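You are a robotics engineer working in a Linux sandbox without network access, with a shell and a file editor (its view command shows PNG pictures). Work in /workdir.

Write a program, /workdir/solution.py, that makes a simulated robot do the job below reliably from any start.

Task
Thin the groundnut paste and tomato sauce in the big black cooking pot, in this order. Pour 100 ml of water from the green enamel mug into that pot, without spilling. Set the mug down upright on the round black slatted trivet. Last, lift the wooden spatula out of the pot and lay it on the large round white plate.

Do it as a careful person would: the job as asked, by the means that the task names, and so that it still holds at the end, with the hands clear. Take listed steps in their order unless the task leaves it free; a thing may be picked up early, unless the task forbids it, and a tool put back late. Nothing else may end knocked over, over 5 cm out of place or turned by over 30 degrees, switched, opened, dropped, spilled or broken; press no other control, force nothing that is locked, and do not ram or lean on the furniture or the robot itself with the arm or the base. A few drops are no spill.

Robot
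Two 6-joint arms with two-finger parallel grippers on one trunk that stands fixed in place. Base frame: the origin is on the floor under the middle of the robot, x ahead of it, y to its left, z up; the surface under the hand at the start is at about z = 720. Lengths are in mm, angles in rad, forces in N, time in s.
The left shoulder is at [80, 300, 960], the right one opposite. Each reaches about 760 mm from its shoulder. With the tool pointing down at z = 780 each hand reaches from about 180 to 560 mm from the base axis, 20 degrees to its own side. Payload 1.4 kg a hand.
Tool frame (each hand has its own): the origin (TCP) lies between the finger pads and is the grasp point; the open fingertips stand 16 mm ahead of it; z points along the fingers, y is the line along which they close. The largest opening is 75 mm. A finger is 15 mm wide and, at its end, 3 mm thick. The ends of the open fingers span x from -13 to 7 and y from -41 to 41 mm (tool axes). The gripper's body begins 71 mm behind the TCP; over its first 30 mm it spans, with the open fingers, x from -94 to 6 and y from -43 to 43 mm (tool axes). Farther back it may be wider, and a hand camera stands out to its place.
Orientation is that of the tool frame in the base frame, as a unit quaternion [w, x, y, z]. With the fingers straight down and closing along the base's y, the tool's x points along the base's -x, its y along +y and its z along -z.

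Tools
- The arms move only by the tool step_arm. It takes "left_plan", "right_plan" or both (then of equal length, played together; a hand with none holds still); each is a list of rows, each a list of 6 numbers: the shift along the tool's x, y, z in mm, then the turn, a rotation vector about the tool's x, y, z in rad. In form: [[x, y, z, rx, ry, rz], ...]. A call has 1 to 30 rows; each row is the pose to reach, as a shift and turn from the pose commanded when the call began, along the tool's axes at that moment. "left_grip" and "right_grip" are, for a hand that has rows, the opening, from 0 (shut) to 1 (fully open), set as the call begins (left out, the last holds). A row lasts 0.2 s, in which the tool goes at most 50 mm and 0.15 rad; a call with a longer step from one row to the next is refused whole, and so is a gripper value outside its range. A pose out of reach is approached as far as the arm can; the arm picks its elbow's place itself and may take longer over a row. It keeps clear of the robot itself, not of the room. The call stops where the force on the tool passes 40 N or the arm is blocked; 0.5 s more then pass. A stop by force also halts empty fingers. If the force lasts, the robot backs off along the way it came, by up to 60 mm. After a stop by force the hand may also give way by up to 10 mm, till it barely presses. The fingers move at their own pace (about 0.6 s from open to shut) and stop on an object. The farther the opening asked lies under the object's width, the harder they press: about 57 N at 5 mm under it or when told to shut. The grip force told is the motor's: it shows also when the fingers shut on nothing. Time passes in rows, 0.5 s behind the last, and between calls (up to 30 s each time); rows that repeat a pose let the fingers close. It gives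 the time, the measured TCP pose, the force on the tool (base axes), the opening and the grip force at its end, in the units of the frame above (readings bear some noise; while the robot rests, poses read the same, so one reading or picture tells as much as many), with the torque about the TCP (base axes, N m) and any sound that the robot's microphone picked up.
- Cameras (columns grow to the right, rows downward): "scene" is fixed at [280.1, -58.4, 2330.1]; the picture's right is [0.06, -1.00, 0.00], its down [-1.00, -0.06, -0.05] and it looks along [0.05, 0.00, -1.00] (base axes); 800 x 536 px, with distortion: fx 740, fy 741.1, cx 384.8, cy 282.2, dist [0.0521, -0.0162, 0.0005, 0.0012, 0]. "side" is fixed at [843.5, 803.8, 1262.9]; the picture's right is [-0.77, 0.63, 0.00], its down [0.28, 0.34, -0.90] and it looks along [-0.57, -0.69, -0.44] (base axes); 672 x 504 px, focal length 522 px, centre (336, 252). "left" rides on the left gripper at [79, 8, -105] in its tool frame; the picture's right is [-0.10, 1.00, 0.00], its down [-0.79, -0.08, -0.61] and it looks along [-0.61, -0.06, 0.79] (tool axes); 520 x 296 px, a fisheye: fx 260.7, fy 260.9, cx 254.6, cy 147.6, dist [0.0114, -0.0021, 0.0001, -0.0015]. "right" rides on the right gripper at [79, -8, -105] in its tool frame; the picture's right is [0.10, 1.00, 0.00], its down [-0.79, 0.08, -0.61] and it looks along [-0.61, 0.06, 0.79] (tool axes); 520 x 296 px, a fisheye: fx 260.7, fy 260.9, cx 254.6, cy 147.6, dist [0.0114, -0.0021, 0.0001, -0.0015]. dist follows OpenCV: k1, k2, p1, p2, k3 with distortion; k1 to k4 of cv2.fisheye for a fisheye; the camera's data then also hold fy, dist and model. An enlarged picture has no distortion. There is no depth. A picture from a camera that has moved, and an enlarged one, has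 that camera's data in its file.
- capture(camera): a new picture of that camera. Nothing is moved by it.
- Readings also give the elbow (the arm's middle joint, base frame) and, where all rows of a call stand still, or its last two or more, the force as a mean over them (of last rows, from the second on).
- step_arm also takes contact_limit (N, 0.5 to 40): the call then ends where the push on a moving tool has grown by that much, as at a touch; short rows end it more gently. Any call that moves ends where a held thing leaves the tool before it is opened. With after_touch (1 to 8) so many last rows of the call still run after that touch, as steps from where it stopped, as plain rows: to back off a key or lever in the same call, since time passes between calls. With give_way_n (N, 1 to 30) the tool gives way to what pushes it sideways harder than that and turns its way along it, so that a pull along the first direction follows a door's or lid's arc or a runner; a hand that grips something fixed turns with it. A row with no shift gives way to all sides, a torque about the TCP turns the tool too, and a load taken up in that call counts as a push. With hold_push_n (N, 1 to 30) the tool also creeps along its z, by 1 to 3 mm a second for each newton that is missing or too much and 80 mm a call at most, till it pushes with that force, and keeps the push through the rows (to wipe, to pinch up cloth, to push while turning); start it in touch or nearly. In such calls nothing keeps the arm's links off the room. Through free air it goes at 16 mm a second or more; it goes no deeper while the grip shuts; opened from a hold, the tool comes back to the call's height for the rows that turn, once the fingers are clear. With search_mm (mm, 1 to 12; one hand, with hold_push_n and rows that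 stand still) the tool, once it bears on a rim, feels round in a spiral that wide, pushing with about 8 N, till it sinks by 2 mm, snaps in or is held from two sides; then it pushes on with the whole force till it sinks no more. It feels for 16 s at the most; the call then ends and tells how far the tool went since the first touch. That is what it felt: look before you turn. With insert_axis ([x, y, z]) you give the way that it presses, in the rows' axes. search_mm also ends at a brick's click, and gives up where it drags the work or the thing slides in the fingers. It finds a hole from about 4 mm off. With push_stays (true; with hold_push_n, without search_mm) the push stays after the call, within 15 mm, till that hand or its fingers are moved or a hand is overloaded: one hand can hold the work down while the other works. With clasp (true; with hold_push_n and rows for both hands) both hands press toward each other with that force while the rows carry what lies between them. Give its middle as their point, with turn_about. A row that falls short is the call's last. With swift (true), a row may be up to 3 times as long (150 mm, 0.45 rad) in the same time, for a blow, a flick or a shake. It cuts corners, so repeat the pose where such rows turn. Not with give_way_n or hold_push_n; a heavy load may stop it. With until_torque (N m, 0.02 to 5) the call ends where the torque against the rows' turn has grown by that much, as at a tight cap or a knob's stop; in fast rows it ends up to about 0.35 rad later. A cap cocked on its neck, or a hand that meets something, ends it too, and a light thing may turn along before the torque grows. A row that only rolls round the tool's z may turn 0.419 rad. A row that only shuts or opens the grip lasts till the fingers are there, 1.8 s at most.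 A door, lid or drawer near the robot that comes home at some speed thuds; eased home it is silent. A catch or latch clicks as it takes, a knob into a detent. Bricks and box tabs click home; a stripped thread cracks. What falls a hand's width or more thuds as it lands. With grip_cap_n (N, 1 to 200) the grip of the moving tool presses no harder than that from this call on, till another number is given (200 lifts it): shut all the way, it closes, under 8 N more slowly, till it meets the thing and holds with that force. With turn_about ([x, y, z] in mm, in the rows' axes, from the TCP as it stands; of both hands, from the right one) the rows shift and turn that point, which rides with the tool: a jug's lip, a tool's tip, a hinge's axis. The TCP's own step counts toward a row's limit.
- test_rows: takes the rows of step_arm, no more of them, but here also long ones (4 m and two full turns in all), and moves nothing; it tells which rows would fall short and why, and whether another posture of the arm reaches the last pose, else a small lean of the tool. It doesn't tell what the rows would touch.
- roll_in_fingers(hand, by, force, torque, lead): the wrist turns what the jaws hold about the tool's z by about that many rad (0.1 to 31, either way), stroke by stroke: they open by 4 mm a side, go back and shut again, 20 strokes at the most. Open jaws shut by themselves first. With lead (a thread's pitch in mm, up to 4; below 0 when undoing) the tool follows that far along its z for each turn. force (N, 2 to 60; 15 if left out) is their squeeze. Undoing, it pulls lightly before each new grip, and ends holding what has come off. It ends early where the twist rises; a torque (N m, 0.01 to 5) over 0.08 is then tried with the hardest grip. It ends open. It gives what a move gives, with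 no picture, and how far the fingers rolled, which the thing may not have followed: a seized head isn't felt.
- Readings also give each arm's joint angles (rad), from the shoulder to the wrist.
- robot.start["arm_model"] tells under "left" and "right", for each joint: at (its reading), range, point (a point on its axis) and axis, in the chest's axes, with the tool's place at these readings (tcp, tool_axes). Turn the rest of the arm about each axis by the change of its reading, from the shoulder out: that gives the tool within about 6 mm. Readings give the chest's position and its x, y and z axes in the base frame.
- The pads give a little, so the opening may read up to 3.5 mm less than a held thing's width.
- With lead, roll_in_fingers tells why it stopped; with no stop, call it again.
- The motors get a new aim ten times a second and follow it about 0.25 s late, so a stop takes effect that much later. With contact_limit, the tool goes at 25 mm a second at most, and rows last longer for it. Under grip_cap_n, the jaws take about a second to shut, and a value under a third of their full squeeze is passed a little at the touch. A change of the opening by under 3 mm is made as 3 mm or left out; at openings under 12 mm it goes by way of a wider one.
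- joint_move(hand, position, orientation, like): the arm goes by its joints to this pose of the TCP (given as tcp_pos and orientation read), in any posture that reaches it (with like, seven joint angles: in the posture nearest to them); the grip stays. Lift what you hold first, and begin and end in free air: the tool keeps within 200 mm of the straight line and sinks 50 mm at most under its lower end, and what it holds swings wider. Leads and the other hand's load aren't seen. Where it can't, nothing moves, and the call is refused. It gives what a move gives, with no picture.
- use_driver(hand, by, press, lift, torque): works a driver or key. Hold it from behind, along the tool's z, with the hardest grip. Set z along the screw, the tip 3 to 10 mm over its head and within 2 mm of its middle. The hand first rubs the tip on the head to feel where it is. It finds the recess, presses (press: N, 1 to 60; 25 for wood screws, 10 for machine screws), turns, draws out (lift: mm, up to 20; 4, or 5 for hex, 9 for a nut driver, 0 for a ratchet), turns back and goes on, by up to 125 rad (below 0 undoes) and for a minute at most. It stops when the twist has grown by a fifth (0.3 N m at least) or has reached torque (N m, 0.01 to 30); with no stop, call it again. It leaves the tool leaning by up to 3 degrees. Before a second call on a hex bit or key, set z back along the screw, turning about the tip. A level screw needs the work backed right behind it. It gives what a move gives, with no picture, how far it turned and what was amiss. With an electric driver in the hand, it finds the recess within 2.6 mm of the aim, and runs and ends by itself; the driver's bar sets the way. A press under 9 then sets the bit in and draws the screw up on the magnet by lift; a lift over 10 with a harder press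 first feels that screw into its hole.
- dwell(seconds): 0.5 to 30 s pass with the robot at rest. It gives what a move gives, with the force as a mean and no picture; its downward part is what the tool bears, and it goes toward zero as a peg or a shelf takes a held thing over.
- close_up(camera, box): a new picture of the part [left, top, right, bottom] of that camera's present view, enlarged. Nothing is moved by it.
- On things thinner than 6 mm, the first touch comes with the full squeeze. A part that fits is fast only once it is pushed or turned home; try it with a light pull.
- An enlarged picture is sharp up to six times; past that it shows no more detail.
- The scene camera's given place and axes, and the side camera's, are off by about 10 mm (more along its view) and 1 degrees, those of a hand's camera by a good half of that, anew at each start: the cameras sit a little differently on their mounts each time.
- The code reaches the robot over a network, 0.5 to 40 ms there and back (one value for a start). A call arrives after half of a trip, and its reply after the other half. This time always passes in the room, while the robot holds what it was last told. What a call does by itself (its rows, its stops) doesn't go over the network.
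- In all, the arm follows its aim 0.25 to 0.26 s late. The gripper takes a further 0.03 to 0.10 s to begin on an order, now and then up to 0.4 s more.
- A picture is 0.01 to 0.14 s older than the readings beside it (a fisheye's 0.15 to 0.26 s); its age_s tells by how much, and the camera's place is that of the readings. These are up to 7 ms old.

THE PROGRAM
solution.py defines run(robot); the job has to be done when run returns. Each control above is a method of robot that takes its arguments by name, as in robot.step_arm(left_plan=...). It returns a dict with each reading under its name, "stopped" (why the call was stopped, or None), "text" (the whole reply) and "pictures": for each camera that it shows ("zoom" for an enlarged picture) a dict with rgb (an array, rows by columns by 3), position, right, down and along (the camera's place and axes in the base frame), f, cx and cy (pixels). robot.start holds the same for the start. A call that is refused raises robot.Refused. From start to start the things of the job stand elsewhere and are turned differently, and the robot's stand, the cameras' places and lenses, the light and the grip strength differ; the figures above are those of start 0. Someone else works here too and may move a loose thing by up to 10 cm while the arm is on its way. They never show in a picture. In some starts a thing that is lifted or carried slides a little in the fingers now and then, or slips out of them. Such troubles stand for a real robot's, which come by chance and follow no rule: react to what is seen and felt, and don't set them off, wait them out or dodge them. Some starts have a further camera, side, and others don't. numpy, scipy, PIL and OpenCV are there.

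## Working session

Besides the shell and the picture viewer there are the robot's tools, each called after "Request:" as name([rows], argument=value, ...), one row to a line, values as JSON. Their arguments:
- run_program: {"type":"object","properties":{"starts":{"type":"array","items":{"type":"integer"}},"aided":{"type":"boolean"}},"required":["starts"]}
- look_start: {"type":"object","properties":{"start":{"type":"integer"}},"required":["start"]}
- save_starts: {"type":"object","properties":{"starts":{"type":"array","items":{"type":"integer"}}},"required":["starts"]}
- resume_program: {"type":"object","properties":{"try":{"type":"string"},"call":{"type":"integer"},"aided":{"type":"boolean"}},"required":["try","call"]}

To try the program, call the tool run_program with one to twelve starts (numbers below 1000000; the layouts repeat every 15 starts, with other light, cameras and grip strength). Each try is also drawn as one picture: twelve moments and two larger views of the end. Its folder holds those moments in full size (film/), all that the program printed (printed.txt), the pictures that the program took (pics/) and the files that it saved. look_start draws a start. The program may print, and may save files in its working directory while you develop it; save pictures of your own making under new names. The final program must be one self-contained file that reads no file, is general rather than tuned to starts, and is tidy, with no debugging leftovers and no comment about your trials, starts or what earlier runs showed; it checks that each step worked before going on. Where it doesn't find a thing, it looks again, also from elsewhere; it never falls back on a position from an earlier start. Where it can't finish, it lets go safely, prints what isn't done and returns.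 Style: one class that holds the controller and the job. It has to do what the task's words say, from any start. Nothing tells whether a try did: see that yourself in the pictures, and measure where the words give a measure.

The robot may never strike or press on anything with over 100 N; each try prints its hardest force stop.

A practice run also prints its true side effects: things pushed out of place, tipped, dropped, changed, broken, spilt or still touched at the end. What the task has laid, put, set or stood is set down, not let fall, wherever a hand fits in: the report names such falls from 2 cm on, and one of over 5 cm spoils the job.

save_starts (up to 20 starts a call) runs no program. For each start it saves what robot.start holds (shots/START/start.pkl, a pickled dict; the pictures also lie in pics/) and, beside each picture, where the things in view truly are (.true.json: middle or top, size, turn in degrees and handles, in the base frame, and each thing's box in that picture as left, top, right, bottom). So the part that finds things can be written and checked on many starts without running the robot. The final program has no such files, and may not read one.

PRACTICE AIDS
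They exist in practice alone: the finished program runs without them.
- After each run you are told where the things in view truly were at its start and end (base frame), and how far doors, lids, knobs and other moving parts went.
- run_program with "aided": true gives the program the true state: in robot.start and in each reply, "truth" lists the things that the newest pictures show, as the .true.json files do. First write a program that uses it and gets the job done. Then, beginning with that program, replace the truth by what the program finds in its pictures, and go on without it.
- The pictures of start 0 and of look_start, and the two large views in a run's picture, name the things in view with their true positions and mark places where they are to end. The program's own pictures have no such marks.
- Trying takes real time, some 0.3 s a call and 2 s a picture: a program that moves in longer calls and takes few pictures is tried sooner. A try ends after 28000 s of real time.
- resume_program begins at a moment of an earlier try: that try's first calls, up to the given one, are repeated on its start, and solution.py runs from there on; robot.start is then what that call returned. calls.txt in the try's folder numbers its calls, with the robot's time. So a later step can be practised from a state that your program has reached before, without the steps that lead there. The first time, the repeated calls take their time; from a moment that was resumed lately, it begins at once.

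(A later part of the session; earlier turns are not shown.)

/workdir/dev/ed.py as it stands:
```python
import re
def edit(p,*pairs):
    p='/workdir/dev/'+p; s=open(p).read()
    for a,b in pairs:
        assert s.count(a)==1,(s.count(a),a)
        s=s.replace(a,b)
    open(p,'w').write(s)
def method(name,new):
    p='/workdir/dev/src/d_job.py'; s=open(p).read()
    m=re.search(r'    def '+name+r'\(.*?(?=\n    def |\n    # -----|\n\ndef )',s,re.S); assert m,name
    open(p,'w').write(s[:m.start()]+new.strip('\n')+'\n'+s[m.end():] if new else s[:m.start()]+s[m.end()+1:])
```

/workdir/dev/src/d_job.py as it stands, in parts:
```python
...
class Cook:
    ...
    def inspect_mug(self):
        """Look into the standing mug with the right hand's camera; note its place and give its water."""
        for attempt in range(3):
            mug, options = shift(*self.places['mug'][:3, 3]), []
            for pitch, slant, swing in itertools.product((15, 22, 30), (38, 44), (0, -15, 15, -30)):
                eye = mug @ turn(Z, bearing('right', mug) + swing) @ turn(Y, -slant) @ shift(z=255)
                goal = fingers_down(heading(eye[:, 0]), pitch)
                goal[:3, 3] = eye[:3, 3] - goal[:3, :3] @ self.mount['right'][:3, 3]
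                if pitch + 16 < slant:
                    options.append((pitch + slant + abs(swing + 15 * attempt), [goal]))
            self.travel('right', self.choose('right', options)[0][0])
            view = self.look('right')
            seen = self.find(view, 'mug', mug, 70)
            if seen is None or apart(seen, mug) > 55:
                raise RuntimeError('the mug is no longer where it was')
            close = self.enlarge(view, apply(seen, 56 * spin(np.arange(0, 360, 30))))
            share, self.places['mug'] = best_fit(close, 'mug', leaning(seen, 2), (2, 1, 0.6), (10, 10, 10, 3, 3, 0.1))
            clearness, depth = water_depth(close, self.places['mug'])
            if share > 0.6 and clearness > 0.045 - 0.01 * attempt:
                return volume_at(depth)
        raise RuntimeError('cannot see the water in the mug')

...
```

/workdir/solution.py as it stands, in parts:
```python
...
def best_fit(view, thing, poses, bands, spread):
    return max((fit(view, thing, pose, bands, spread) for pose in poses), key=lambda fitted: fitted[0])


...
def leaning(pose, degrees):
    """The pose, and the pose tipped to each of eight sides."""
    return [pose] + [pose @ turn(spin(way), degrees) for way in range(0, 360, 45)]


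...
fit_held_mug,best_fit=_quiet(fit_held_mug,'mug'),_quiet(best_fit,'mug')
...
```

```bash
cd /workdir; for s in 10 11 7; do echo == $s; sed -n '/INJECT/,/TILT/p' runs/024_start$s/trace.txt | grep -E "^[0-9]+ t.* r n|HOLD|>>>|check_pinch|take_mug/survey" | sed 's/ ula.*//' | grep -v -E "_lift r|park|back_off|take_mug/steer|inspect"| cut -c1-125 | head -$([ $s = 10 ] && echo 48 || echo 30); done
```

```text
== 10
24 t35.9 pour/_lift/grip r n1 p[ 395.9 -277.9  784.8] F[-2.8 -0.3  0.5] o15.8 g0.0  
27 t40.0 pour/_lift/grip r n1 p[ 391.9 -276.4  807.5] F[ 0.3 -1.3 -0.1] o4.3 g51.1  
28 t41.9 pour/_lift/carry r n7 p[ 398.2 -279.2  825.1] F[ 1.5 -0.3 -3.5] o4.0 g51.3  
29 t48.5 pour/carry_to/carry r n30 p[526.2  -4.7 972.2] F[-9.5 -8.1 -6. ] o3.5 g50.8  
30 t50.2 pour/carry_to/carry r n6 p[530.9  80.7 976.7] F[-0.6  0.8 -1.5] o3.5 g50.6  
31 check_firm/check_pinch/check_pinch capture right mug[552 103 900]y69t40
      HOLD [ -8.4 -44.4   9.1]
>>> Trouble: the mug has slid down to the fingertips.
34 put_back/check_pinch/check_pinch capture right mug[552 103 900]y69t40
      HOLD [ -8.7 -44.4   9.1]
35 t60.1 put_back/carry r n30 p[ 401.4 -292.1  885.6] F[-0.1 -0.4 -0.7] o3.2 g50.6  
36 t61.5 put_back/carry r n4 p[ 401.9 -293.   854.6] F[ 1.  -0.5  1.2] o3.2 g51.1  
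37 t62.4 put_back/put_down/feel_down r n2 p[ 402.  -292.8  850. ] F[-1.   1.  -1.1] o3.2 g50.3  
38 t63.4 put_back/put_down/feel_down r n2 p[ 401.7 -292.8  845.9] F[-0.7 -0.1 -1.8] o3.2 g51.0  
39 t64.3 put_back/put_down/feel_down r n2 p[ 401.6 -293.4  843.1] F[ 0.4  0.  -1.7] o3.2 g50.9  
40 t65.2 put_back/put_down/feel_down r n2 p[ 401.8 -293.2  839.3] F[-0.6  0.1 -1.5] o3.2 g50.6  
41 t66.2 put_back/put_down/feel_down r n2 p[ 401.9 -293.   834. ] F[ 0.  -0.6 -0.9] o3.2 g50.7  
42 t67.1 put_back/put_down/feel_down r n2 p[ 401.1 -292.9  830.4] F[ 0.4  0.3 -1.7] o3.2 g51.8  
43 t68.0 put_back/put_down/feel_down r n2 p[ 401.5 -293.5  826.1] F[ 2.1 -0.8 -2.6] o3.2 g51.0  
44 t69.0 put_back/put_down/feel_down r n2 p[ 400.8 -293.2  822. ] F[ 0.6  0.4 -1. ] o3.2 g51.3  
45 t69.9 put_back/put_down/feel_down r n2 p[ 401.8 -293.1  818.9] F[ 0.9 -0.5 -0.5] o3.2 g51.4  
46 t70.9 put_back/put_down/feel_down r n2 p[ 402.4 -293.2  818. ] F[ 0.2 -0.8  1.8] o3.2 g50.5  
47 t71.8 put_back/put_down/feel_down r n2 p[ 403.6 -291.6  816.7] F[-1.3 -1.   3.5] o3.3 g51.0  
48 t73.6 put_down/release/grip r n1 p[ 405.5 -292.6  816.9] F[-0.2 -0.1 -0.1] o16.2 g0.1  
49 t74.5 put_down/release/grip r n1 p[ 405.2 -292.   816.8] F[-1.2  0.8 -0.6] o38.2 g0.0  
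50 t77.3 put_back/put_down/release r n11 p[ 397.6 -311.5  904.4] F[ 1.1  0.2 -1.1] o38.2 g0.0  
53 take_mug/survey capture scene mug[ 374 -248  760]y104t0
58 t92.9 take_mug/grip r n1 p[ 337.4 -273.5  933.9] F[ 0.2 -0.3  2. ] o42.2 g0.0  
59 t96.7 take_mug r n16 p[ 399.7 -312.4  836.9] F[ 0.6 -1.6  2. ] o42.2 g0.1  
65 t104.5 take_mug/grip r n1 p[ 411.  -285.8  784.7] F[-1.8  0.2  2.4] o18.1 g0.0  
66 t105.4 take_mug/grip r n1 p[ 411.6 -285.6  784.4] F[-1.3 -0.5  2. ] o7.3 g51.6  
70 t113.8 _lift/lift_mug/carry r n9 p[ 412.2 -288.5  816.5] F[ 3.9 -2.2 -5.4] o7.3 g50.5  
71 check_firm/check_pinch/check_pinch capture right mug[ 376 -251  793]y104t3
      HOLD [ -4.4 -43.2 -11.6]
72 t116.5 pour/carry_to/carry r n30 p[ 407.5 -294.2  888.7] F[-0.6 -0.1  0.6] o0.0 g36.8 stopped in row 6 (right hand): the h
>>> Trouble: stopped in row 6 (right hand): the held thing left the tool; the commanded pose is now the measured one.
80 take_mug/survey capture scene mug[ 422 -287  760]y72t0
85 t137.6 take_mug/grip r n1 p[ 373.8 -304.5  931. ] F[-4.  -0.6 -0.4] o42.0 g0.0  
86 t140.1 take_mug r n10 p[ 391.4 -344.5  833.9] F[-2.8  0.8  0.8] o42.0 g0.0  
89 t144.4 take_mug/grip r n1 p[ 424.1 -343.3  789.1] F[-0.2 -0.7  1.1] o18.0 g0.0  
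90 t145.3 take_mug/grip r n1 p[ 424.1 -343.3  788.8] F[-0.7 -0.4  1.5] o6.9 g51.4  
94 t153.8 _lift/lift_mug/carry r n9 p[ 419.3 -344.   817.3] F[ 0.5  0.5 -5.7] o6.8 g51.4  
95 check_firm/check_pinch/check_pinch capture right mug[ 423 -290  790]y65t3
      HOLD [ -0.7 -39.3 -11.2]
96 t161.0 pour/carry_to/carry r n30 p[502.5  13.8 976.7] F[-0.3  0.  -0.6] o6.5 g50.9  
97 t162.4 pour/carry_to/carry r n4 p[493.5  55.6 977.4] F[-4.3 -4.7 -4.3] o6.5 g51.3  
98 check_firm/check_pinch/check_pinch capture right mug[496  90 924]y82t31
      HOLD [ -2.2 -39.8  -9.8]
== 11
24 t34.8 pour/_lift/grip r n1 p[ 503.5 -122.5  790.4] F[-1.6 -0.9  0.9] o16.1 g0.1  
27 t39.0 pour/_lift/grip r n1 p[ 500.5 -122.8  813.2] F[-0.4 -0.7  0.6] o5.2 g59.4  
28 t40.9 pour/_lift/carry r n7 p[ 500.6 -123.1  826.5] F[ 4.5  2.1 -3.5] o4.5 g60.0  
29 t46.3 pour/carry_to/carry r n24 p[524.8 114.9 977.4] F[-7.  -8.5 -5.5] o4.5 g60.5  
30 check_firm/check_pinch/check_pinch capture right mug[518 116 897]y-153t41
      HOLD [ -7.1 -44.2   9.2]
>>> Trouble: the mug has slid down to the fingertips.
33 put_back/check_pinch/check_pinch capture right mug[518 116 897]y-153t41
      HOLD [ -7.2 -44.2   9.2]
34 t55.1 put_back/carry r n25 p[ 492.8 -132.   851.8] F[-0.6  1.  -0.4] o4.5 g59.8  
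35 t56.1 put_back/put_down/feel_down r n2 p[ 493.7 -132.3  847.4] F[0.4 0.4 0.1] o4.5 g60.3  
36 t57.0 put_back/put_down/feel_down r n2 p[ 493.3 -132.1  843.5] F[ 0.5  0.5 -1. ] o4.5 g59.8  
37 t57.9 put_back/put_down/feel_down r n2 p[ 493.5 -132.2  840.2] F[ 0.7 -0.2 -0.7] o4.5 g59.6  
38 t58.9 put_back/put_down/feel_down r n2 p[ 493.1 -132.   836.1] F[-2.3 -0.6  0.3] o4.5 g59.9  
39 t59.8 put_back/put_down/feel_down r n2 p[ 492.4 -131.3  832.3] F[-1.   0.1  0.4] o4.5 g59.9  
40 t60.7 put_back/put_down/feel_down r n2 p[ 492.  -132.5  828. ] F[-0.1 -0.4 -0.6] o4.5 g60.2  
41 t61.6 put_back/put_down/feel_down r n2 p[ 493.1 -132.5  823.9] F[-0.4  0.5 -0.6] o4.5 g59.8  
42 t62.6 put_back/put_down/feel_down r n2 p[ 492.3 -132.7  820.3] F[-3.  -0.6  0. ] o4.5 g60.2  
43 t63.5 put_back/put_down/feel_down r n2 p[ 492.4 -133.1  815.8] F[0.3 1.  0.1] o4.5 g60.2  
44 t64.4 put_back/put_down/feel_down r n2 p[ 493.9 -132.5  814.6] F[-2.7  0.   0.6] o4.5 g59.7  
45 t65.3 put_back/put_down/feel_down r n2 p[ 495.9 -131.4  814.1] F[-1.5 -0.1  1. ] o4.5 g60.5  
46 t66.3 put_down/release/grip r n1 p[ 499.5 -128.6  816.9] F[-0.9 -0.4  0.5] o16.4 g0.1  
47 t67.2 put_down/release/grip r n1 p[ 501.3 -127.9  817.9] F[ 0.9 -0.6  0.6] o38.5 g0.0  
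48 t69.9 put_back/put_down/release r n11 p[ 479.7 -144.   901.2] F[ 0.3  0.9 -2.6] o38.5 g0.0  
51 take_mug/survey capture scene mug[479 -83 760]y154t0
56 t86.9 take_mug/grip r n1 p[ 433.  -116.5  930.8] F[ 0.4 -0.1 -0.1] o42.3 g0.1  
57 t89.8 take_mug r n12 p[ 462.8 -122.7  836.8] F[-2.9 -0.6  1.2] o42.3 g0.1  
60 t94.2 take_mug/grip r n1 p[ 497.6 -126.2  789.2] F[-2.9 -0.1  0.8] o18.5 g0.0  
61 t95.2 take_mug/grip r n1 p[ 496.9 -127.5  788.6] F[-1.5  0.4  1.9] o7.7 g60.3  
68 t106.1 _lift/lift_mug/carry r n9 p[ 491.5 -131.1  808.8] F[ 0.7  0.4 -5.4] o7.3 g60.0  
== 7
28 t42.0 pour/_lift/grip r n1 p[ 594.7 -241.5  786.8] F[-5.5  0.6  0.2] o16.7 g0.3  
32 t47.4 pour/_lift/grip r n1 p[ 592.1 -244.2  810.5] F[0.3 0.6 0.8] o4.2 g51.3  
33 t49.4 pour/_lift/carry r n7 p[ 590.4 -245.9  820.2] F[ 3.8  1.7 -4.4] o3.7 g50.4  
34 check_firm/check_pinch/check_pinch capture right mug[ 615 -240  767]y-98t9
      HOLD [ -6.4 -42.9   9.4]
>>> Trouble: the mug has slid down to the fingertips.
37 put_back/check_pinch/check_pinch capture right mug[ 614 -241  767]y-98t9
      HOLD [ -6.1 -42.9   9.4]
38 t53.5 put_back/put_down/feel_down r n2 p[ 590.2 -246.   820.1] F[ 4.   0.9 -3.8] o3.7 g50.4  
39 t54.5 put_back/put_down/feel_down r n2 p[ 591.  -245.8  819.5] F[ 6.2  2.3 -2. ] o3.7 g50.9  
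40 t55.4 put_back/put_down/feel_down r n2 p[ 591.7 -245.9  819. ] F[5.8 0.7 0.1] o3.7 g51.2  
41 t56.3 put_back/put_down/feel_down r n2 p[ 591.6 -246.   818.8] F[ 4.3  1.2 -1.2] o3.7 g50.8  
42 t57.2 put_down/release/grip r n1 p[ 593.5 -247.5  818.5] F[ 3.7  0.5 -1.6] o15.8 g0.7  
43 t58.1 put_down/release/grip r n1 p[ 598.3 -247.2  820.1] F[ 3.9  1.8 -1.9] o37.8 g0.1  
44 t60.6 put_back/put_down/release r n10 p[ 582.3 -238.2  897.9] F[ 0.9 -1.3 -2.5] o37.8 g0.0  
47 take_mug/survey capture scene mug[ 618 -239  760]y-98t0
52 t77.2 take_mug/grip r n1 p[ 541.9 -209.6  909.6] F[-6.2 -1.  -1.8] o41.8 g0.1  
53 t81.2 take_mug r n17 p[ 595.1 -249.8  840.9] F[0.8 1.1 1.3] o41.8 g0.0  
59 t88.9 take_mug/grip r n1 p[ 591.1 -251.6  780.5] F[-1.2 -0.4  1.3] o17.8 g0.0  
60 t89.8 take_mug/grip r n1 p[ 588.8 -250.8  779.9] F[-2.   0.1  1.1] o7.8 g50.9  
64 t98.2 _lift/lift_mug/carry r n9 p[ 578.9 -252.3  792.5] F[ 0.1  0.6 -4.6] o7.7 g50.9  
65 check_firm/check_pinch/check_pinch capture right mug[ 603 -244  772]y-101t5
      HOLD [ -0.8 -38.4 -19.4]
66 t105.2 pour/carry_to/carry r n30 p[564.7   0.1 970.8] F[-2.2 -2.1 -3.6] o7.7 g51.0  
67 t106.0 pour/carry_to/carry r n1 p[564.7   0.1 970.5] F[ 0.9  0.3 -1.6] o7.7 g50.5  
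68 check_firm/check_pinch/check_pinch capture right mug[571  17 938]y-21t29
      HOLD [ -1.8 -37.7 -19. ]
```

```bash
cd /workdir/dev; awk 'length>120{print FILENAME": "FNR": "length}' src/*.py; python - <<'E'
from ed import *
edit('src/d_job.py',("""            share, self.places['mug'] = best_fit(close, 'mug', leaning(seen, 2), (2, 1, 0.6), (10, 10, 10, 3, 3, 0.1))
""","""            share, self.places['mug'] = best_fit(close, 'mug', leaning(seen, 2), (2, 1, 0.6), (10, 10, 10, 3, 3, 0.1))
"""))
E
rm -rf src_v6; cp -r src src_v6; ./build.sh final; python -m pyflakes ../solution.py 2>/dev/null; grep -n -i -E "truth|pickle|open\(|debug|start ?[0-9]|trial" ../solution.py; grep -c "^class" ../solution.py; wc -l ../solution.py
```

```text
built
1
1233 ../solution.py
```

Request:
run_program(starts=[300,301,302,303,304,305,306,307])

```text
start 300: the program ran to its end; ended at 170 s after 116 calls; force stops 0; side effects: none; picture: runs/025_start300/film.png
truly, at the start (base frame, mm): enamel mug middle [461.0, -278.0, 760.0], turned 17.0 degrees; black cooking pot middle [480.0, 18.0, 780.0], turned 180.0 degrees; trivet top [341.0, -513.0, 738.0], turned -13.0 degrees; wooden spatula middle [420.0, -55.0, 816.0], turned 64.0 degrees; dinner plate middle [366.0, 333.0, 732.0], turned -87.0 degrees; front left ring knob middle [617.0, -255.0, 767.0], turned to 0.0 degrees (shut 0.0, open 160.0); back left ring knob middle [617.0, -365.0, 767.0], turned to 0.0 degrees (shut 0.0, open 160.0); trivet middle [341.0, -513.0, 729.0], turned -13.0 degrees; groundnut bowl middle [625.0, 308.0, 754.0], turned 180.0 degrees; kitchen scale tare button middle [589.0, 448.0, 739.0], slid to -0.0 (shut 0.0, open 2.0); milk jug middle [615.0, 143.0, 770.0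], turned -80.0 degrees; plastic jug middle [670.0, -423.0, 937.0], turned -4.0 degrees; back right ring knob middle [617.0, -500.0, 767.0], turned to 0.0 degrees (shut 0.0, open 160.0); groundnut paste middle [533.0, -22.0, 743.0]; large burner cap middle [758.0, -299.0, 830.0], turned -180.0 degrees; kitchen scale middle [675.0, 503.0, 729.0], turned -90.0 degrees
truly, at the end (base frame, mm): enamel mug middle [352.0, -512.0, 778.0], turned -25.0 degrees; black cooking pot middle [480.0, 18.0, 780.0], turned 180.0 degrees; trivet top [341.0, -513.0, 738.0], turned -13.0 degrees; wooden spatula middle [363.0, 337.0, 748.0], turned 67.0 degrees; dinner plate middle [366.0, 333.0, 732.0], turned -87.0 degrees; trivet middle [341.0, -513.0, 729.0], turned -13.0 degrees
truly, parts that move: front left ring knob turns from 0 (shut) to 160 (open) degrees: 0 at the start, 0 to 0 on the way, 0 at the end; back left ring knob turns from 0 (shut) to 160 (open) degrees: 0 at the start, 0 to 0 on the way, 0 at the end; kitchen scale tare button slides from 0 (shut) to 2 (open) mm: -0 at the start, -0 to -0 on the way, -0 at the end; back right ring knob turns from 0 (shut) to 160 (open) degrees: 0 at the start, 0 to 0 on the way, 0 at the end; front right ring knob turns from 0 (shut) to 160 (open) degrees: 0 at the start, 0 to 0 on the way, 0 at the end; right table drawer slides from 0 (shut) to 320 (open) mm: -0 at the start, -0 to -0 on the way, -0 at the end
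About 100 ml of water went into the pot.
The job is done.

start 301: the program ran to its end; ended at 168 s after 113 calls; force stops 0; side effects: none; picture: runs/025_start301/film.png
truly, at the start (base frame, mm): enamel mug middle [414.0, -266.0, 760.0], turned 174.0 degrees; black cooking pot middle [480.0, 101.0, 780.0], turned 180.0 degrees; trivet top [352.0, -481.0, 738.0], turned -27.0 degrees; wooden spatula middle [420.0, 28.0, 816.0], turned 64.0 degrees; dinner plate middle [410.0, 401.0, 732.0], turned 180.0 degrees; trivet middle [352.0, -481.0, 729.0], turned -27.0 degrees; front left ring knob middle [617.0, -255.0, 767.0], turned to 0.0 degrees (shut 0.0, open 160.0); back left ring knob middle [617.0, -365.0, 767.0], turned to 0.0 degrees (shut 0.0, open 160.0); milk jug middle [615.0, 226.0, 770.0], turned -80.0 degrees; groundnut bowl middle [625.0, 391.0, 754.0], turned 180.0 degrees; plastic jug middle [670.0, -423.0, 937.0], turned -4.0 degrees; groundnut paste middle [533.0, 61.0, 743.0]; back right ring knob middle [617.0, -500.0, 767.0], turned to 0.0 degrees (shut 0.0, open 160.0); kitchen scale tare button middle [589.0, 531.0, 739.0], slid to -0.0 (shut 0.0, open 2.0); large burner cap middle [758.0, -299.0, 830.0], turned -180.0 degrees; salt dish middle [735.0, 221.0, 743.0], turned 180.0 degrees
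truly, at the end (base frame, mm): enamel mug middle [347.0, -473.0, 778.0], turned 132.0 degrees; black cooking pot middle [480.0, 101.0, 780.0], turned 180.0 degrees; trivet top [352.0, -481.0, 738.0], turned -28.0 degrees; wooden spatula middle [404.0, 403.0, 748.0], turned 57.0 degrees; dinner plate middle [410.0, 401.0, 732.0], turned 180.0 degrees; trivet middle [352.0, -481.0, 729.0], turned -28.0 degrees
truly, parts that move: front left ring knob turns from 0 (shut) to 160 (open) degrees: 0 at the start, 0 to 0 on the way, 0 at the end; back left ring knob turns from 0 (shut) to 160 (open) degrees: 0 at the start, 0 to 0 on the way, 0 at the end; back right ring knob turns from 0 (shut) to 160 (open) degrees: 0 at the start, 0 to 0 on the way, 0 at the end; kitchen scale tare button slides from 0 (shut) to 2 (open) mm: -0 at the start, -0 to -0 on the way, -0 at the end; front right ring knob turns from 0 (shut) to 160 (open) degrees: 0 at the start, 0 to 0 on the way, 0 at the end
About 100 ml of water went into the pot.
The job is done.

start 302: the program ran to its end; ended at 174 s after 120 calls; force stops 0; side effects: none; picture: runs/025_start302/film.png
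truly, at the start (base frame, mm): enamel mug middle [429.0, -110.0, 760.0], turned -170.0 degrees; black cooking pot middle [480.0, 187.0, 780.0], turned 180.0 degrees; trivet top [380.0, -336.0, 738.0], turned 15.0 degrees; wooden spatula middle [420.0, 114.0, 816.0], turned 64.0 degrees; dinner plate middle [410.0, 487.0, 732.0], turned 180.0 degrees; trivet middle [380.0, -336.0, 729.0], turned 15.0 degrees; groundnut paste middle [533.0, 147.0, 743.0]; milk jug middle [615.0, 312.0, 770.0], turned -80.0 degrees; back left ring knob middle [617.0, -265.0, 767.0], turned to 0.0 degrees (shut 0.0, open 160.0); back right ring knob middle [617.0, -400.0, 767.0], turned to 0.0 degrees (shut 0.0, open 160.0); plastic jug middle [670.0, -323.0, 937.0], turned -4.0 degrees; front left ring knob middle [617.0, -155.0, 767.0], turned to 0.0 degrees (shut 0.0, open 160.0); groundnut bowl middle [625.0, 477.0, 754.0], turned 180.0 degrees; front right ring knob middle [617.0, -510.0, 767.0], turned to 0.0 degrees (shut 0.0, open 160.0); salt dish middle [735.0, 307.0, 743.0], turned 180.0 degrees; large burner cap middle [758.0, -199.0, 830.0], turned -180.0 degrees
truly, at the end (base frame, mm): enamel mug middle [362.0, -328.0, 778.0], turned 160.0 degrees; black cooking pot middle [480.0, 187.0, 780.0], turned 180.0 degrees; trivet top [380.0, -336.0, 738.0], turned 15.0 degrees; wooden spatula middle [417.0, 496.0, 748.0], turned 64.0 degrees; dinner plate middle [410.0, 487.0, 732.0], turned -180.0 degrees; trivet middle [380.0, -336.0, 729.0], turned 15.0 degrees
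truly, parts that move: back left ring knob turns from 0 (shut) to 160 (open) degrees: 0 at the start, 0 to 0 on the way, 0 at the end; back right ring knob turns from 0 (shut) to 160 (open) degrees: 0 at the start, 0 to 0 on the way, 0 at the end; front left ring knob turns from 0 (shut) to 160 (open) degrees: 0 at the start, 0 to 0 on the way, 0 at the end; front right ring knob turns from 0 (shut) to 160 (open) degrees: 0 at the start, 0 to 0 on the way, 0 at the end; kitchen scale tare button slides from 0 (shut) to 2 (open) mm: -0 at the start, -0 to -0 on the way, -0 at the end
About 99 ml of water went into the pot.
The job is done.

start 303: the program ran to its end; ended at 238 s after 153 calls; force stops 0; side effects: none; picture: runs/025_start303/film.png
truly, at the start (base frame, mm): enamel mug middle [405.0, -264.0, 760.0], turned -180.0 degrees; black cooking pot middle [430.0, 16.0, 780.0], turned 180.0 degrees; trivet top [460.0, -508.0, 738.0], turned 109.0 degrees; wooden spatula middle [370.0, -57.0, 816.0], turned 64.0 degrees; dinner plate middle [336.0, 423.0, 732.0], turned 89.0 degrees; front left ring knob middle [567.0, -255.0, 767.0], turned to 0.0 degrees (shut 0.0, open 160.0); back left ring knob middle [567.0, -365.0, 767.0], turned to 0.0 degrees (shut 0.0, open 160.0); groundnut bowl middle [575.0, 306.0, 754.0], turned 180.0 degrees; kitchen scale tare button middle [539.0, 446.0, 739.0], slid to -0.0 (shut 0.0, open 2.0); milk jug middle [565.0, 141.0, 770.0], turned -80.0 degrees; plastic jug middle [620.0, -423.0, 937.0], turned -4.0 degrees; trivet middle [460.0, -508.0, 729.0], turned 109.0 degrees; back right ring knob middle [567.0, -500.0, 767.0], turned to 0.0 degrees (shut 0.0, open 160.0); large burner cap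 middle [708.0, -299.0, 830.0], turned -180.0 degrees; groundnut paste middle [483.0, -24.0, 743.0]; kitchen scale middle [625.0, 501.0, 729.0], turned -90.0 degrees
truly, at the end (base frame, mm): enamel mug middle [439.0, -491.0, 778.0], turned 140.0 degrees; black cooking pot middle [430.0, 16.0, 780.0], turned -180.0 degrees; trivet top [460.0, -508.0, 738.0], turned 109.0 degrees; wooden spatula middle [335.0, 429.0, 748.0], turned 70.0 degrees; dinner plate middle [336.0, 423.0, 732.0], turned 89.0 degrees; trivet middle [460.0, -508.0, 729.0], turned 109.0 degrees; kitchen scale tare button middle [539.0, 446.0, 739.0], slid to -0.0 (shut 0.0, open 2.0)
truly, parts that move: front left ring knob turns from 0 (shut) to 160 (open) degrees: 0 at the start, 0 to 0 on the way, 0 at the end; back left ring knob turns from 0 (shut) to 160 (open) degrees: 0 at the start, 0 to 0 on the way, 0 at the end; kitchen scale tare button slides from 0 (shut) to 2 (open) mm: -0 at the start, -0 to -0 on the way, -0 at the end; back right ring knob turns from 0 (shut) to 160 (open) degrees: 0 at the start, 0 to 0 on the way, 0 at the end; front right ring knob turns from 0 (shut) to 160 (open) degrees: 0 at the start, 0 to 0 on the way, 0 at the end
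Trouble: stopped in row 6 (left hand): the held thing left the tool; the commanded pose is now the measured one.
Trouble: stopped in row 8 (left hand): the held thing left the tool; the commanded pose is now the measured one.
The spatula slipped out of the fingers on the way.
About 97 ml of water went into the pot.
The job is done.

start 304: the program ran to its end; ended at 195 s after 128 calls; force stops 0; side effects: spilled 13 ml or g; something was spilt; picture: runs/025_start304/film.png
truly, at the start (base frame, mm): enamel mug middle [450.0, -129.0, 760.0], turned -172.0 degrees; black cooking pot middle [480.0, 148.0, 780.0], turned 180.0 degrees; trivet top [369.0, -327.0, 738.0], turned 15.0 degrees; wooden spatula middle [420.0, 75.0, 816.0], turned 64.0 degrees; dinner plate middle [410.0, 448.0, 732.0], turned 180.0 degrees; trivet middle [369.0, -327.0, 729.0], turned 15.0 degrees; milk jug middle [615.0, 273.0, 770.0], turned -80.0 degrees; back left ring knob middle [617.0, -315.0, 767.0], turned to 0.0 degrees (shut 0.0, open 160.0); front left ring knob middle [617.0, -205.0, 767.0], turned to 0.0 degrees (shut 0.0, open 160.0); groundnut paste middle [533.0, 108.0, 743.0]; back right ring knob middle [617.0, -450.0, 767.0], turned to 0.0 degrees (shut 0.0, open 160.0); plastic jug middle [670.0, -373.0, 937.0], turned -4.0 degrees; groundnut bowl middle [625.0, 438.0, 754.0], turned 180.0 degrees; front right ring knob middle [617.0, -560.0, 767.0], turned to 0.0 degrees (shut 0.0, open 160.0); kitchen scale tare button middle [589.0, 578.0, 739.0], slid to -0.0 (shut 0.0, open 2.0); large burner cap middle [758.0, -249.0, 830.0], turned -180.0 degrees
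truly, at the end (base frame, mm): enamel mug middle [348.0, -321.0, 778.0], turned 161.0 degrees; black cooking pot middle [480.0, 148.0, 780.0], turned 180.0 degrees; trivet top [369.0, -327.0, 738.0], turned 15.0 degrees; wooden spatula middle [408.0, 452.0, 748.0], turned 66.0 degrees; dinner plate middle [410.0, 448.0, 732.0], turned -180.0 degrees; trivet middle [369.0, -327.0, 729.0], turned 15.0 degrees
truly, parts that move: back left ring knob turns from 0 (shut) to 160 (open) degrees: 0 at the start, 0 to 0 on the way, 0 at the end; front left ring knob turns from 0 (shut) to 160 (open) degrees: 0 at the start, 0 to 0 on the way, 0 at the end; back right ring knob turns from 0 (shut) to 160 (open) degrees: 0 at the start, 0 to 0 on the way, 0 at the end; front right ring knob turns from 0 (shut) to 160 (open) degrees: 0 at the start, 0 to 0 on the way, 0 at the end; kitchen scale tare button slides from 0 (shut) to 2 (open) mm: -0 at the start, -0 to -0 on the way, -0 at the end; right table drawer slides from 0 (shut) to 320 (open) mm: -0 at the start, -0 to -0 on the way, -0 at the end
Trouble: stopped in row 6 (right hand): the held thing left the tool; the commanded pose is now the measured one.
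The mug slipped out of the fingers on the way.
About 95 ml of water went into the pot.
Not done: spill nothing (about 12 ml were lost).

start 305: the program ran to its end; ended at 184 s after 118 calls; force stops 0; side effects: none; picture: runs/025_start305/film.png
truly, at the start (base frame, mm): enamel mug middle [344.0, -189.0, 760.0], turned 56.0 degrees; black cooking pot middle [430.0, 136.0, 780.0], turned 180.0 degrees; trivet top [462.0, -429.0, 738.0], turned -52.0 degrees; wooden spatula middle [370.0, 63.0, 816.0], turned 64.0 degrees; dinner plate middle [360.0, 436.0, 732.0], turned 180.0 degrees; back left ring knob middle [567.0, -315.0, 767.0], turned to 0.0 degrees (shut 0.0, open 160.0); milk jug middle [565.0, 261.0, 770.0], turned -80.0 degrees; trivet middle [462.0, -429.0, 729.0], turned -52.0 degrees; front left ring knob middle [567.0, -205.0, 767.0], turned to 0.0 degrees (shut 0.0, open 160.0); plastic jug middle [620.0, -373.0, 937.0], turned -4.0 degrees; back right ring knob middle [567.0, -450.0, 767.0], turned to 0.0 degrees (shut 0.0, open 160.0); groundnut bowl middle [575.0, 426.0, 754.0], turned 180.0 degrees; groundnut paste middle [483.0, 96.0, 743.0]; large burner cap middle [708.0, -249.0, 830.0], turned -180.0 degrees; salt dish middle [685.0, 256.0, 743.0], turned 180.0 degrees; front right ring knob middle [567.0, -560.0, 767.0], turned to 0.0 degrees (shut 0.0, open 160.0)
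truly, at the end (base frame, mm): enamel mug middle [479.0, -422.0, 778.0], turned 9.0 degrees; black cooking pot middle [430.0, 136.0, 780.0], turned 180.0 degrees; trivet top [462.0, -429.0, 738.0], turned -52.0 degrees; wooden spatula middle [363.0, 439.0, 748.0], turned 45.0 degrees; dinner plate middle [360.0, 436.0, 732.0], turned 180.0 degrees; groundnut bowl middle [575.0, 426.0, 754.0], turned 180.0 degrees; milk jug middle [565.0, 261.0, 770.0], turned -80.0 degrees; kitchen scale tare button middle [539.0, 566.0, 739.0], slid to -0.0 (shut 0.0, open 2.0); trivet middle [462.0, -429.0, 729.0], turned -52.0 degrees; groundnut paste middle [483.0, 96.0, 743.0]; front right ring knob middle [567.0, -560.0, 767.0], turned to 0.0 degrees (shut 0.0, open 160.0); back right ring knob middle [567.0, -450.0, 767.0], turned to 0.0 degrees (shut 0.0, open 160.0); kitchen scale middle [625.0, 621.0, 729.0], turned -90.0 degrees
truly, parts that move: back left ring knob turns from 0 (shut) to 160 (open) degrees: 0 at the start, 0 to 0 on the way, 0 at the end; front left ring knob turns from 0 (shut) to 160 (open) degrees: 0 at the start, 0 to 0 on the way, 0 at the end; back right ring knob turns from 0 (shut) to 160 (open) degrees: 0 at the start, 0 to 0 on the way, 0 at the end; front right ring knob turns from 0 (shut) to 160 (open) degrees: 0 at the start, 0 to 0 on the way, 0 at the end; kitchen scale tare button slides from 0 (shut) to 2 (open) mm: -0 at the start, -0 to -0 on the way, -0 at the end; left table drawer slides from 0 (shut) to 320 (open) mm: 0 at the start, 0 to 0 on the way, 0 at the end
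About 98 ml of water went into the pot.
The job is done.

start 306: the program ran to its end; ended at 176 s after 118 calls; force stops 0; side effects: none; picture: runs/025_start306/film.png
truly, at the start (base frame, mm): enamel mug middle [545.0, -276.0, 760.0], turned 157.0 degrees; black cooking pot middle [530.0, 18.0, 780.0], turned 180.0 degrees; trivet top [439.0, -518.0, 738.0], turned -45.0 degrees; wooden spatula middle [470.0, -55.0, 816.0], turned 64.0 degrees; dinner plate middle [415.0, 375.0, 732.0], turned 5.0 degrees; trivet middle [439.0, -518.0, 729.0], turned -45.0 degrees; front left ring knob middle [667.0, -255.0, 767.0], turned to 0.0 degrees (shut 0.0, open 160.0); back left ring knob middle [667.0, -365.0, 767.0], turned to 0.0 degrees (shut 0.0, open 160.0); groundnut bowl middle [675.0, 308.0, 754.0], turned 180.0 degrees; kitchen scale tare button middle [639.0, 448.0, 739.0], slid to -0.0 (shut 0.0, open 2.0); milk jug middle [665.0, 143.0, 770.0], turned -80.0 degrees; plastic jug middle [720.0, -423.0, 937.0], turned -4.0 degrees; back right ring knob middle [667.0, -500.0, 767.0], turned to 0.0 degrees (shut 0.0, open 160.0); groundnut paste middle [583.0, -22.0, 743.0]; large burner cap middle [808.0, -299.0, 830.0], turned -180.0 degrees; kitchen scale middle [725.0, 503.0, 729.0], turned -90.0 degrees
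truly, at the end (base frame, mm): enamel mug middle [447.0, -506.0, 778.0], turned 111.0 degrees; black cooking pot middle [530.0, 18.0, 780.0], turned 180.0 degrees; trivet top [439.0, -518.0, 738.0], turned -45.0 degrees; wooden spatula middle [417.0, 376.0, 748.0], turned 65.0 degrees; dinner plate middle [415.0, 375.0, 732.0], turned 5.0 degrees; trivet middle [439.0, -518.0, 729.0], turned -45.0 degrees
truly, parts that move: front left ring knob turns from 0 (shut) to 160 (open) degrees: 0 at the start, 0 to 0 on the way, 0 at the end; back left ring knob turns from 0 (shut) to 160 (open) degrees: 0 at the start, 0 to 0 on the way, 0 at the end; kitchen scale tare button slides from 0 (shut) to 2 (open) mm: -0 at the start, -0 to -0 on the way, -0 at the end; back right ring knob turns from 0 (shut) to 160 (open) degrees: 0 at the start, 0 to 0 on the way, 0 at the end; front right ring knob turns from 0 (shut) to 160 (open) degrees: 0 at the start, 0 to 0 on the way, 0 at the end
About 99 ml of water went into the pot.
The job is done.

start 307: the program ran to its end; ended at 186 s after 130 calls; force stops 0; side effects: none; picture: runs/025_start307/film.png
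truly, at the start (base frame, mm): enamel mug middle [623.0, -237.0, 760.0], turned -88.0 degrees; black cooking pot middle [530.0, 38.0, 780.0], turned 180.0 degrees; trivet top [512.0, -491.0, 738.0], turned 99.0 degrees; wooden spatula middle [470.0, -35.0, 816.0], turned 64.0 degrees; dinner plate middle [434.0, 353.0, 732.0], turned 173.0 degrees; trivet middle [512.0, -491.0, 729.0], turned 99.0 degrees; front left ring knob middle [667.0, -255.0, 767.0], turned to 0.0 degrees (shut 0.0, open 160.0); back left ring knob middle [667.0, -365.0, 767.0], turned to 0.0 degrees (shut 0.0, open 160.0); groundnut bowl middle [675.0, 328.0, 754.0], turned 180.0 degrees; milk jug middle [665.0, 163.0, 770.0], turned -80.0 degrees; kitchen scale tare button middle [639.0, 468.0, 739.0], slid to -0.0 (shut 0.0, open 2.0); plastic jug middle [720.0, -423.0, 937.0], turned -4.0 degrees; back right ring knob middle [667.0, -500.0, 767.0], turned to 0.0 degrees (shut 0.0, open 160.0); groundnut paste middle [583.0, -2.0, 743.0]; large burner cap middle [808.0, -299.0, 830.0], turned -180.0 degrees; kitchen scale middle [725.0, 523.0, 729.0], turned -90.0 degrees
truly, at the end (base frame, mm): enamel mug middle [507.0, -513.0, 778.0], turned -69.0 degrees; black cooking pot middle [530.0, 38.0, 780.0], turned 180.0 degrees; trivet top [512.0, -491.0, 738.0], turned 99.0 degrees; wooden spatula middle [440.0, 355.0, 748.0], turned 34.0 degrees; dinner plate middle [434.0, 353.0, 732.0], turned 173.0 degrees; trivet middle [512.0, -491.0, 729.0], turned 99.0 degrees
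truly, parts that move: front left ring knob turns from 0 (shut) to 160 (open) degrees: 0 at the start, 0 to 0 on the way, -0 at the end; back left ring knob turns from 0 (shut) to 160 (open) degrees: 0 at the start, 0 to 0 on the way, 0 at the end; kitchen scale tare button slides from 0 (shut) to 2 (open) mm: -0 at the start, -0 to -0 on the way, -0 at the end; back right ring knob turns from 0 (shut) to 160 (open) degrees: 0 at the start, 0 to 0 on the way, 0 at the end; front right ring knob turns from 0 (shut) to 160 (open) degrees: 0 at the start, 0 to 0 on the way, 0 at the end; right table drawer slides from 0 (shut) to 320 (open) mm: -0 at the start, -0 to -0 on the way, -0 at the end
About 100 ml of water went into the pot.
The job is done.
```

```bash
cd /workdir && ls && wc -l solution.py && md5sum solution.py && ls -t tries 2>/dev/null | head -20; grep -n -i "hook\|debug\|truth\|open(" solution.py | head
```

```text
__pycache__
dev
pics
runs
shots
solution.py
start0
view
1233 solution.py
8167935e61f16e7dbec473444fa9ff64  solution.py
```

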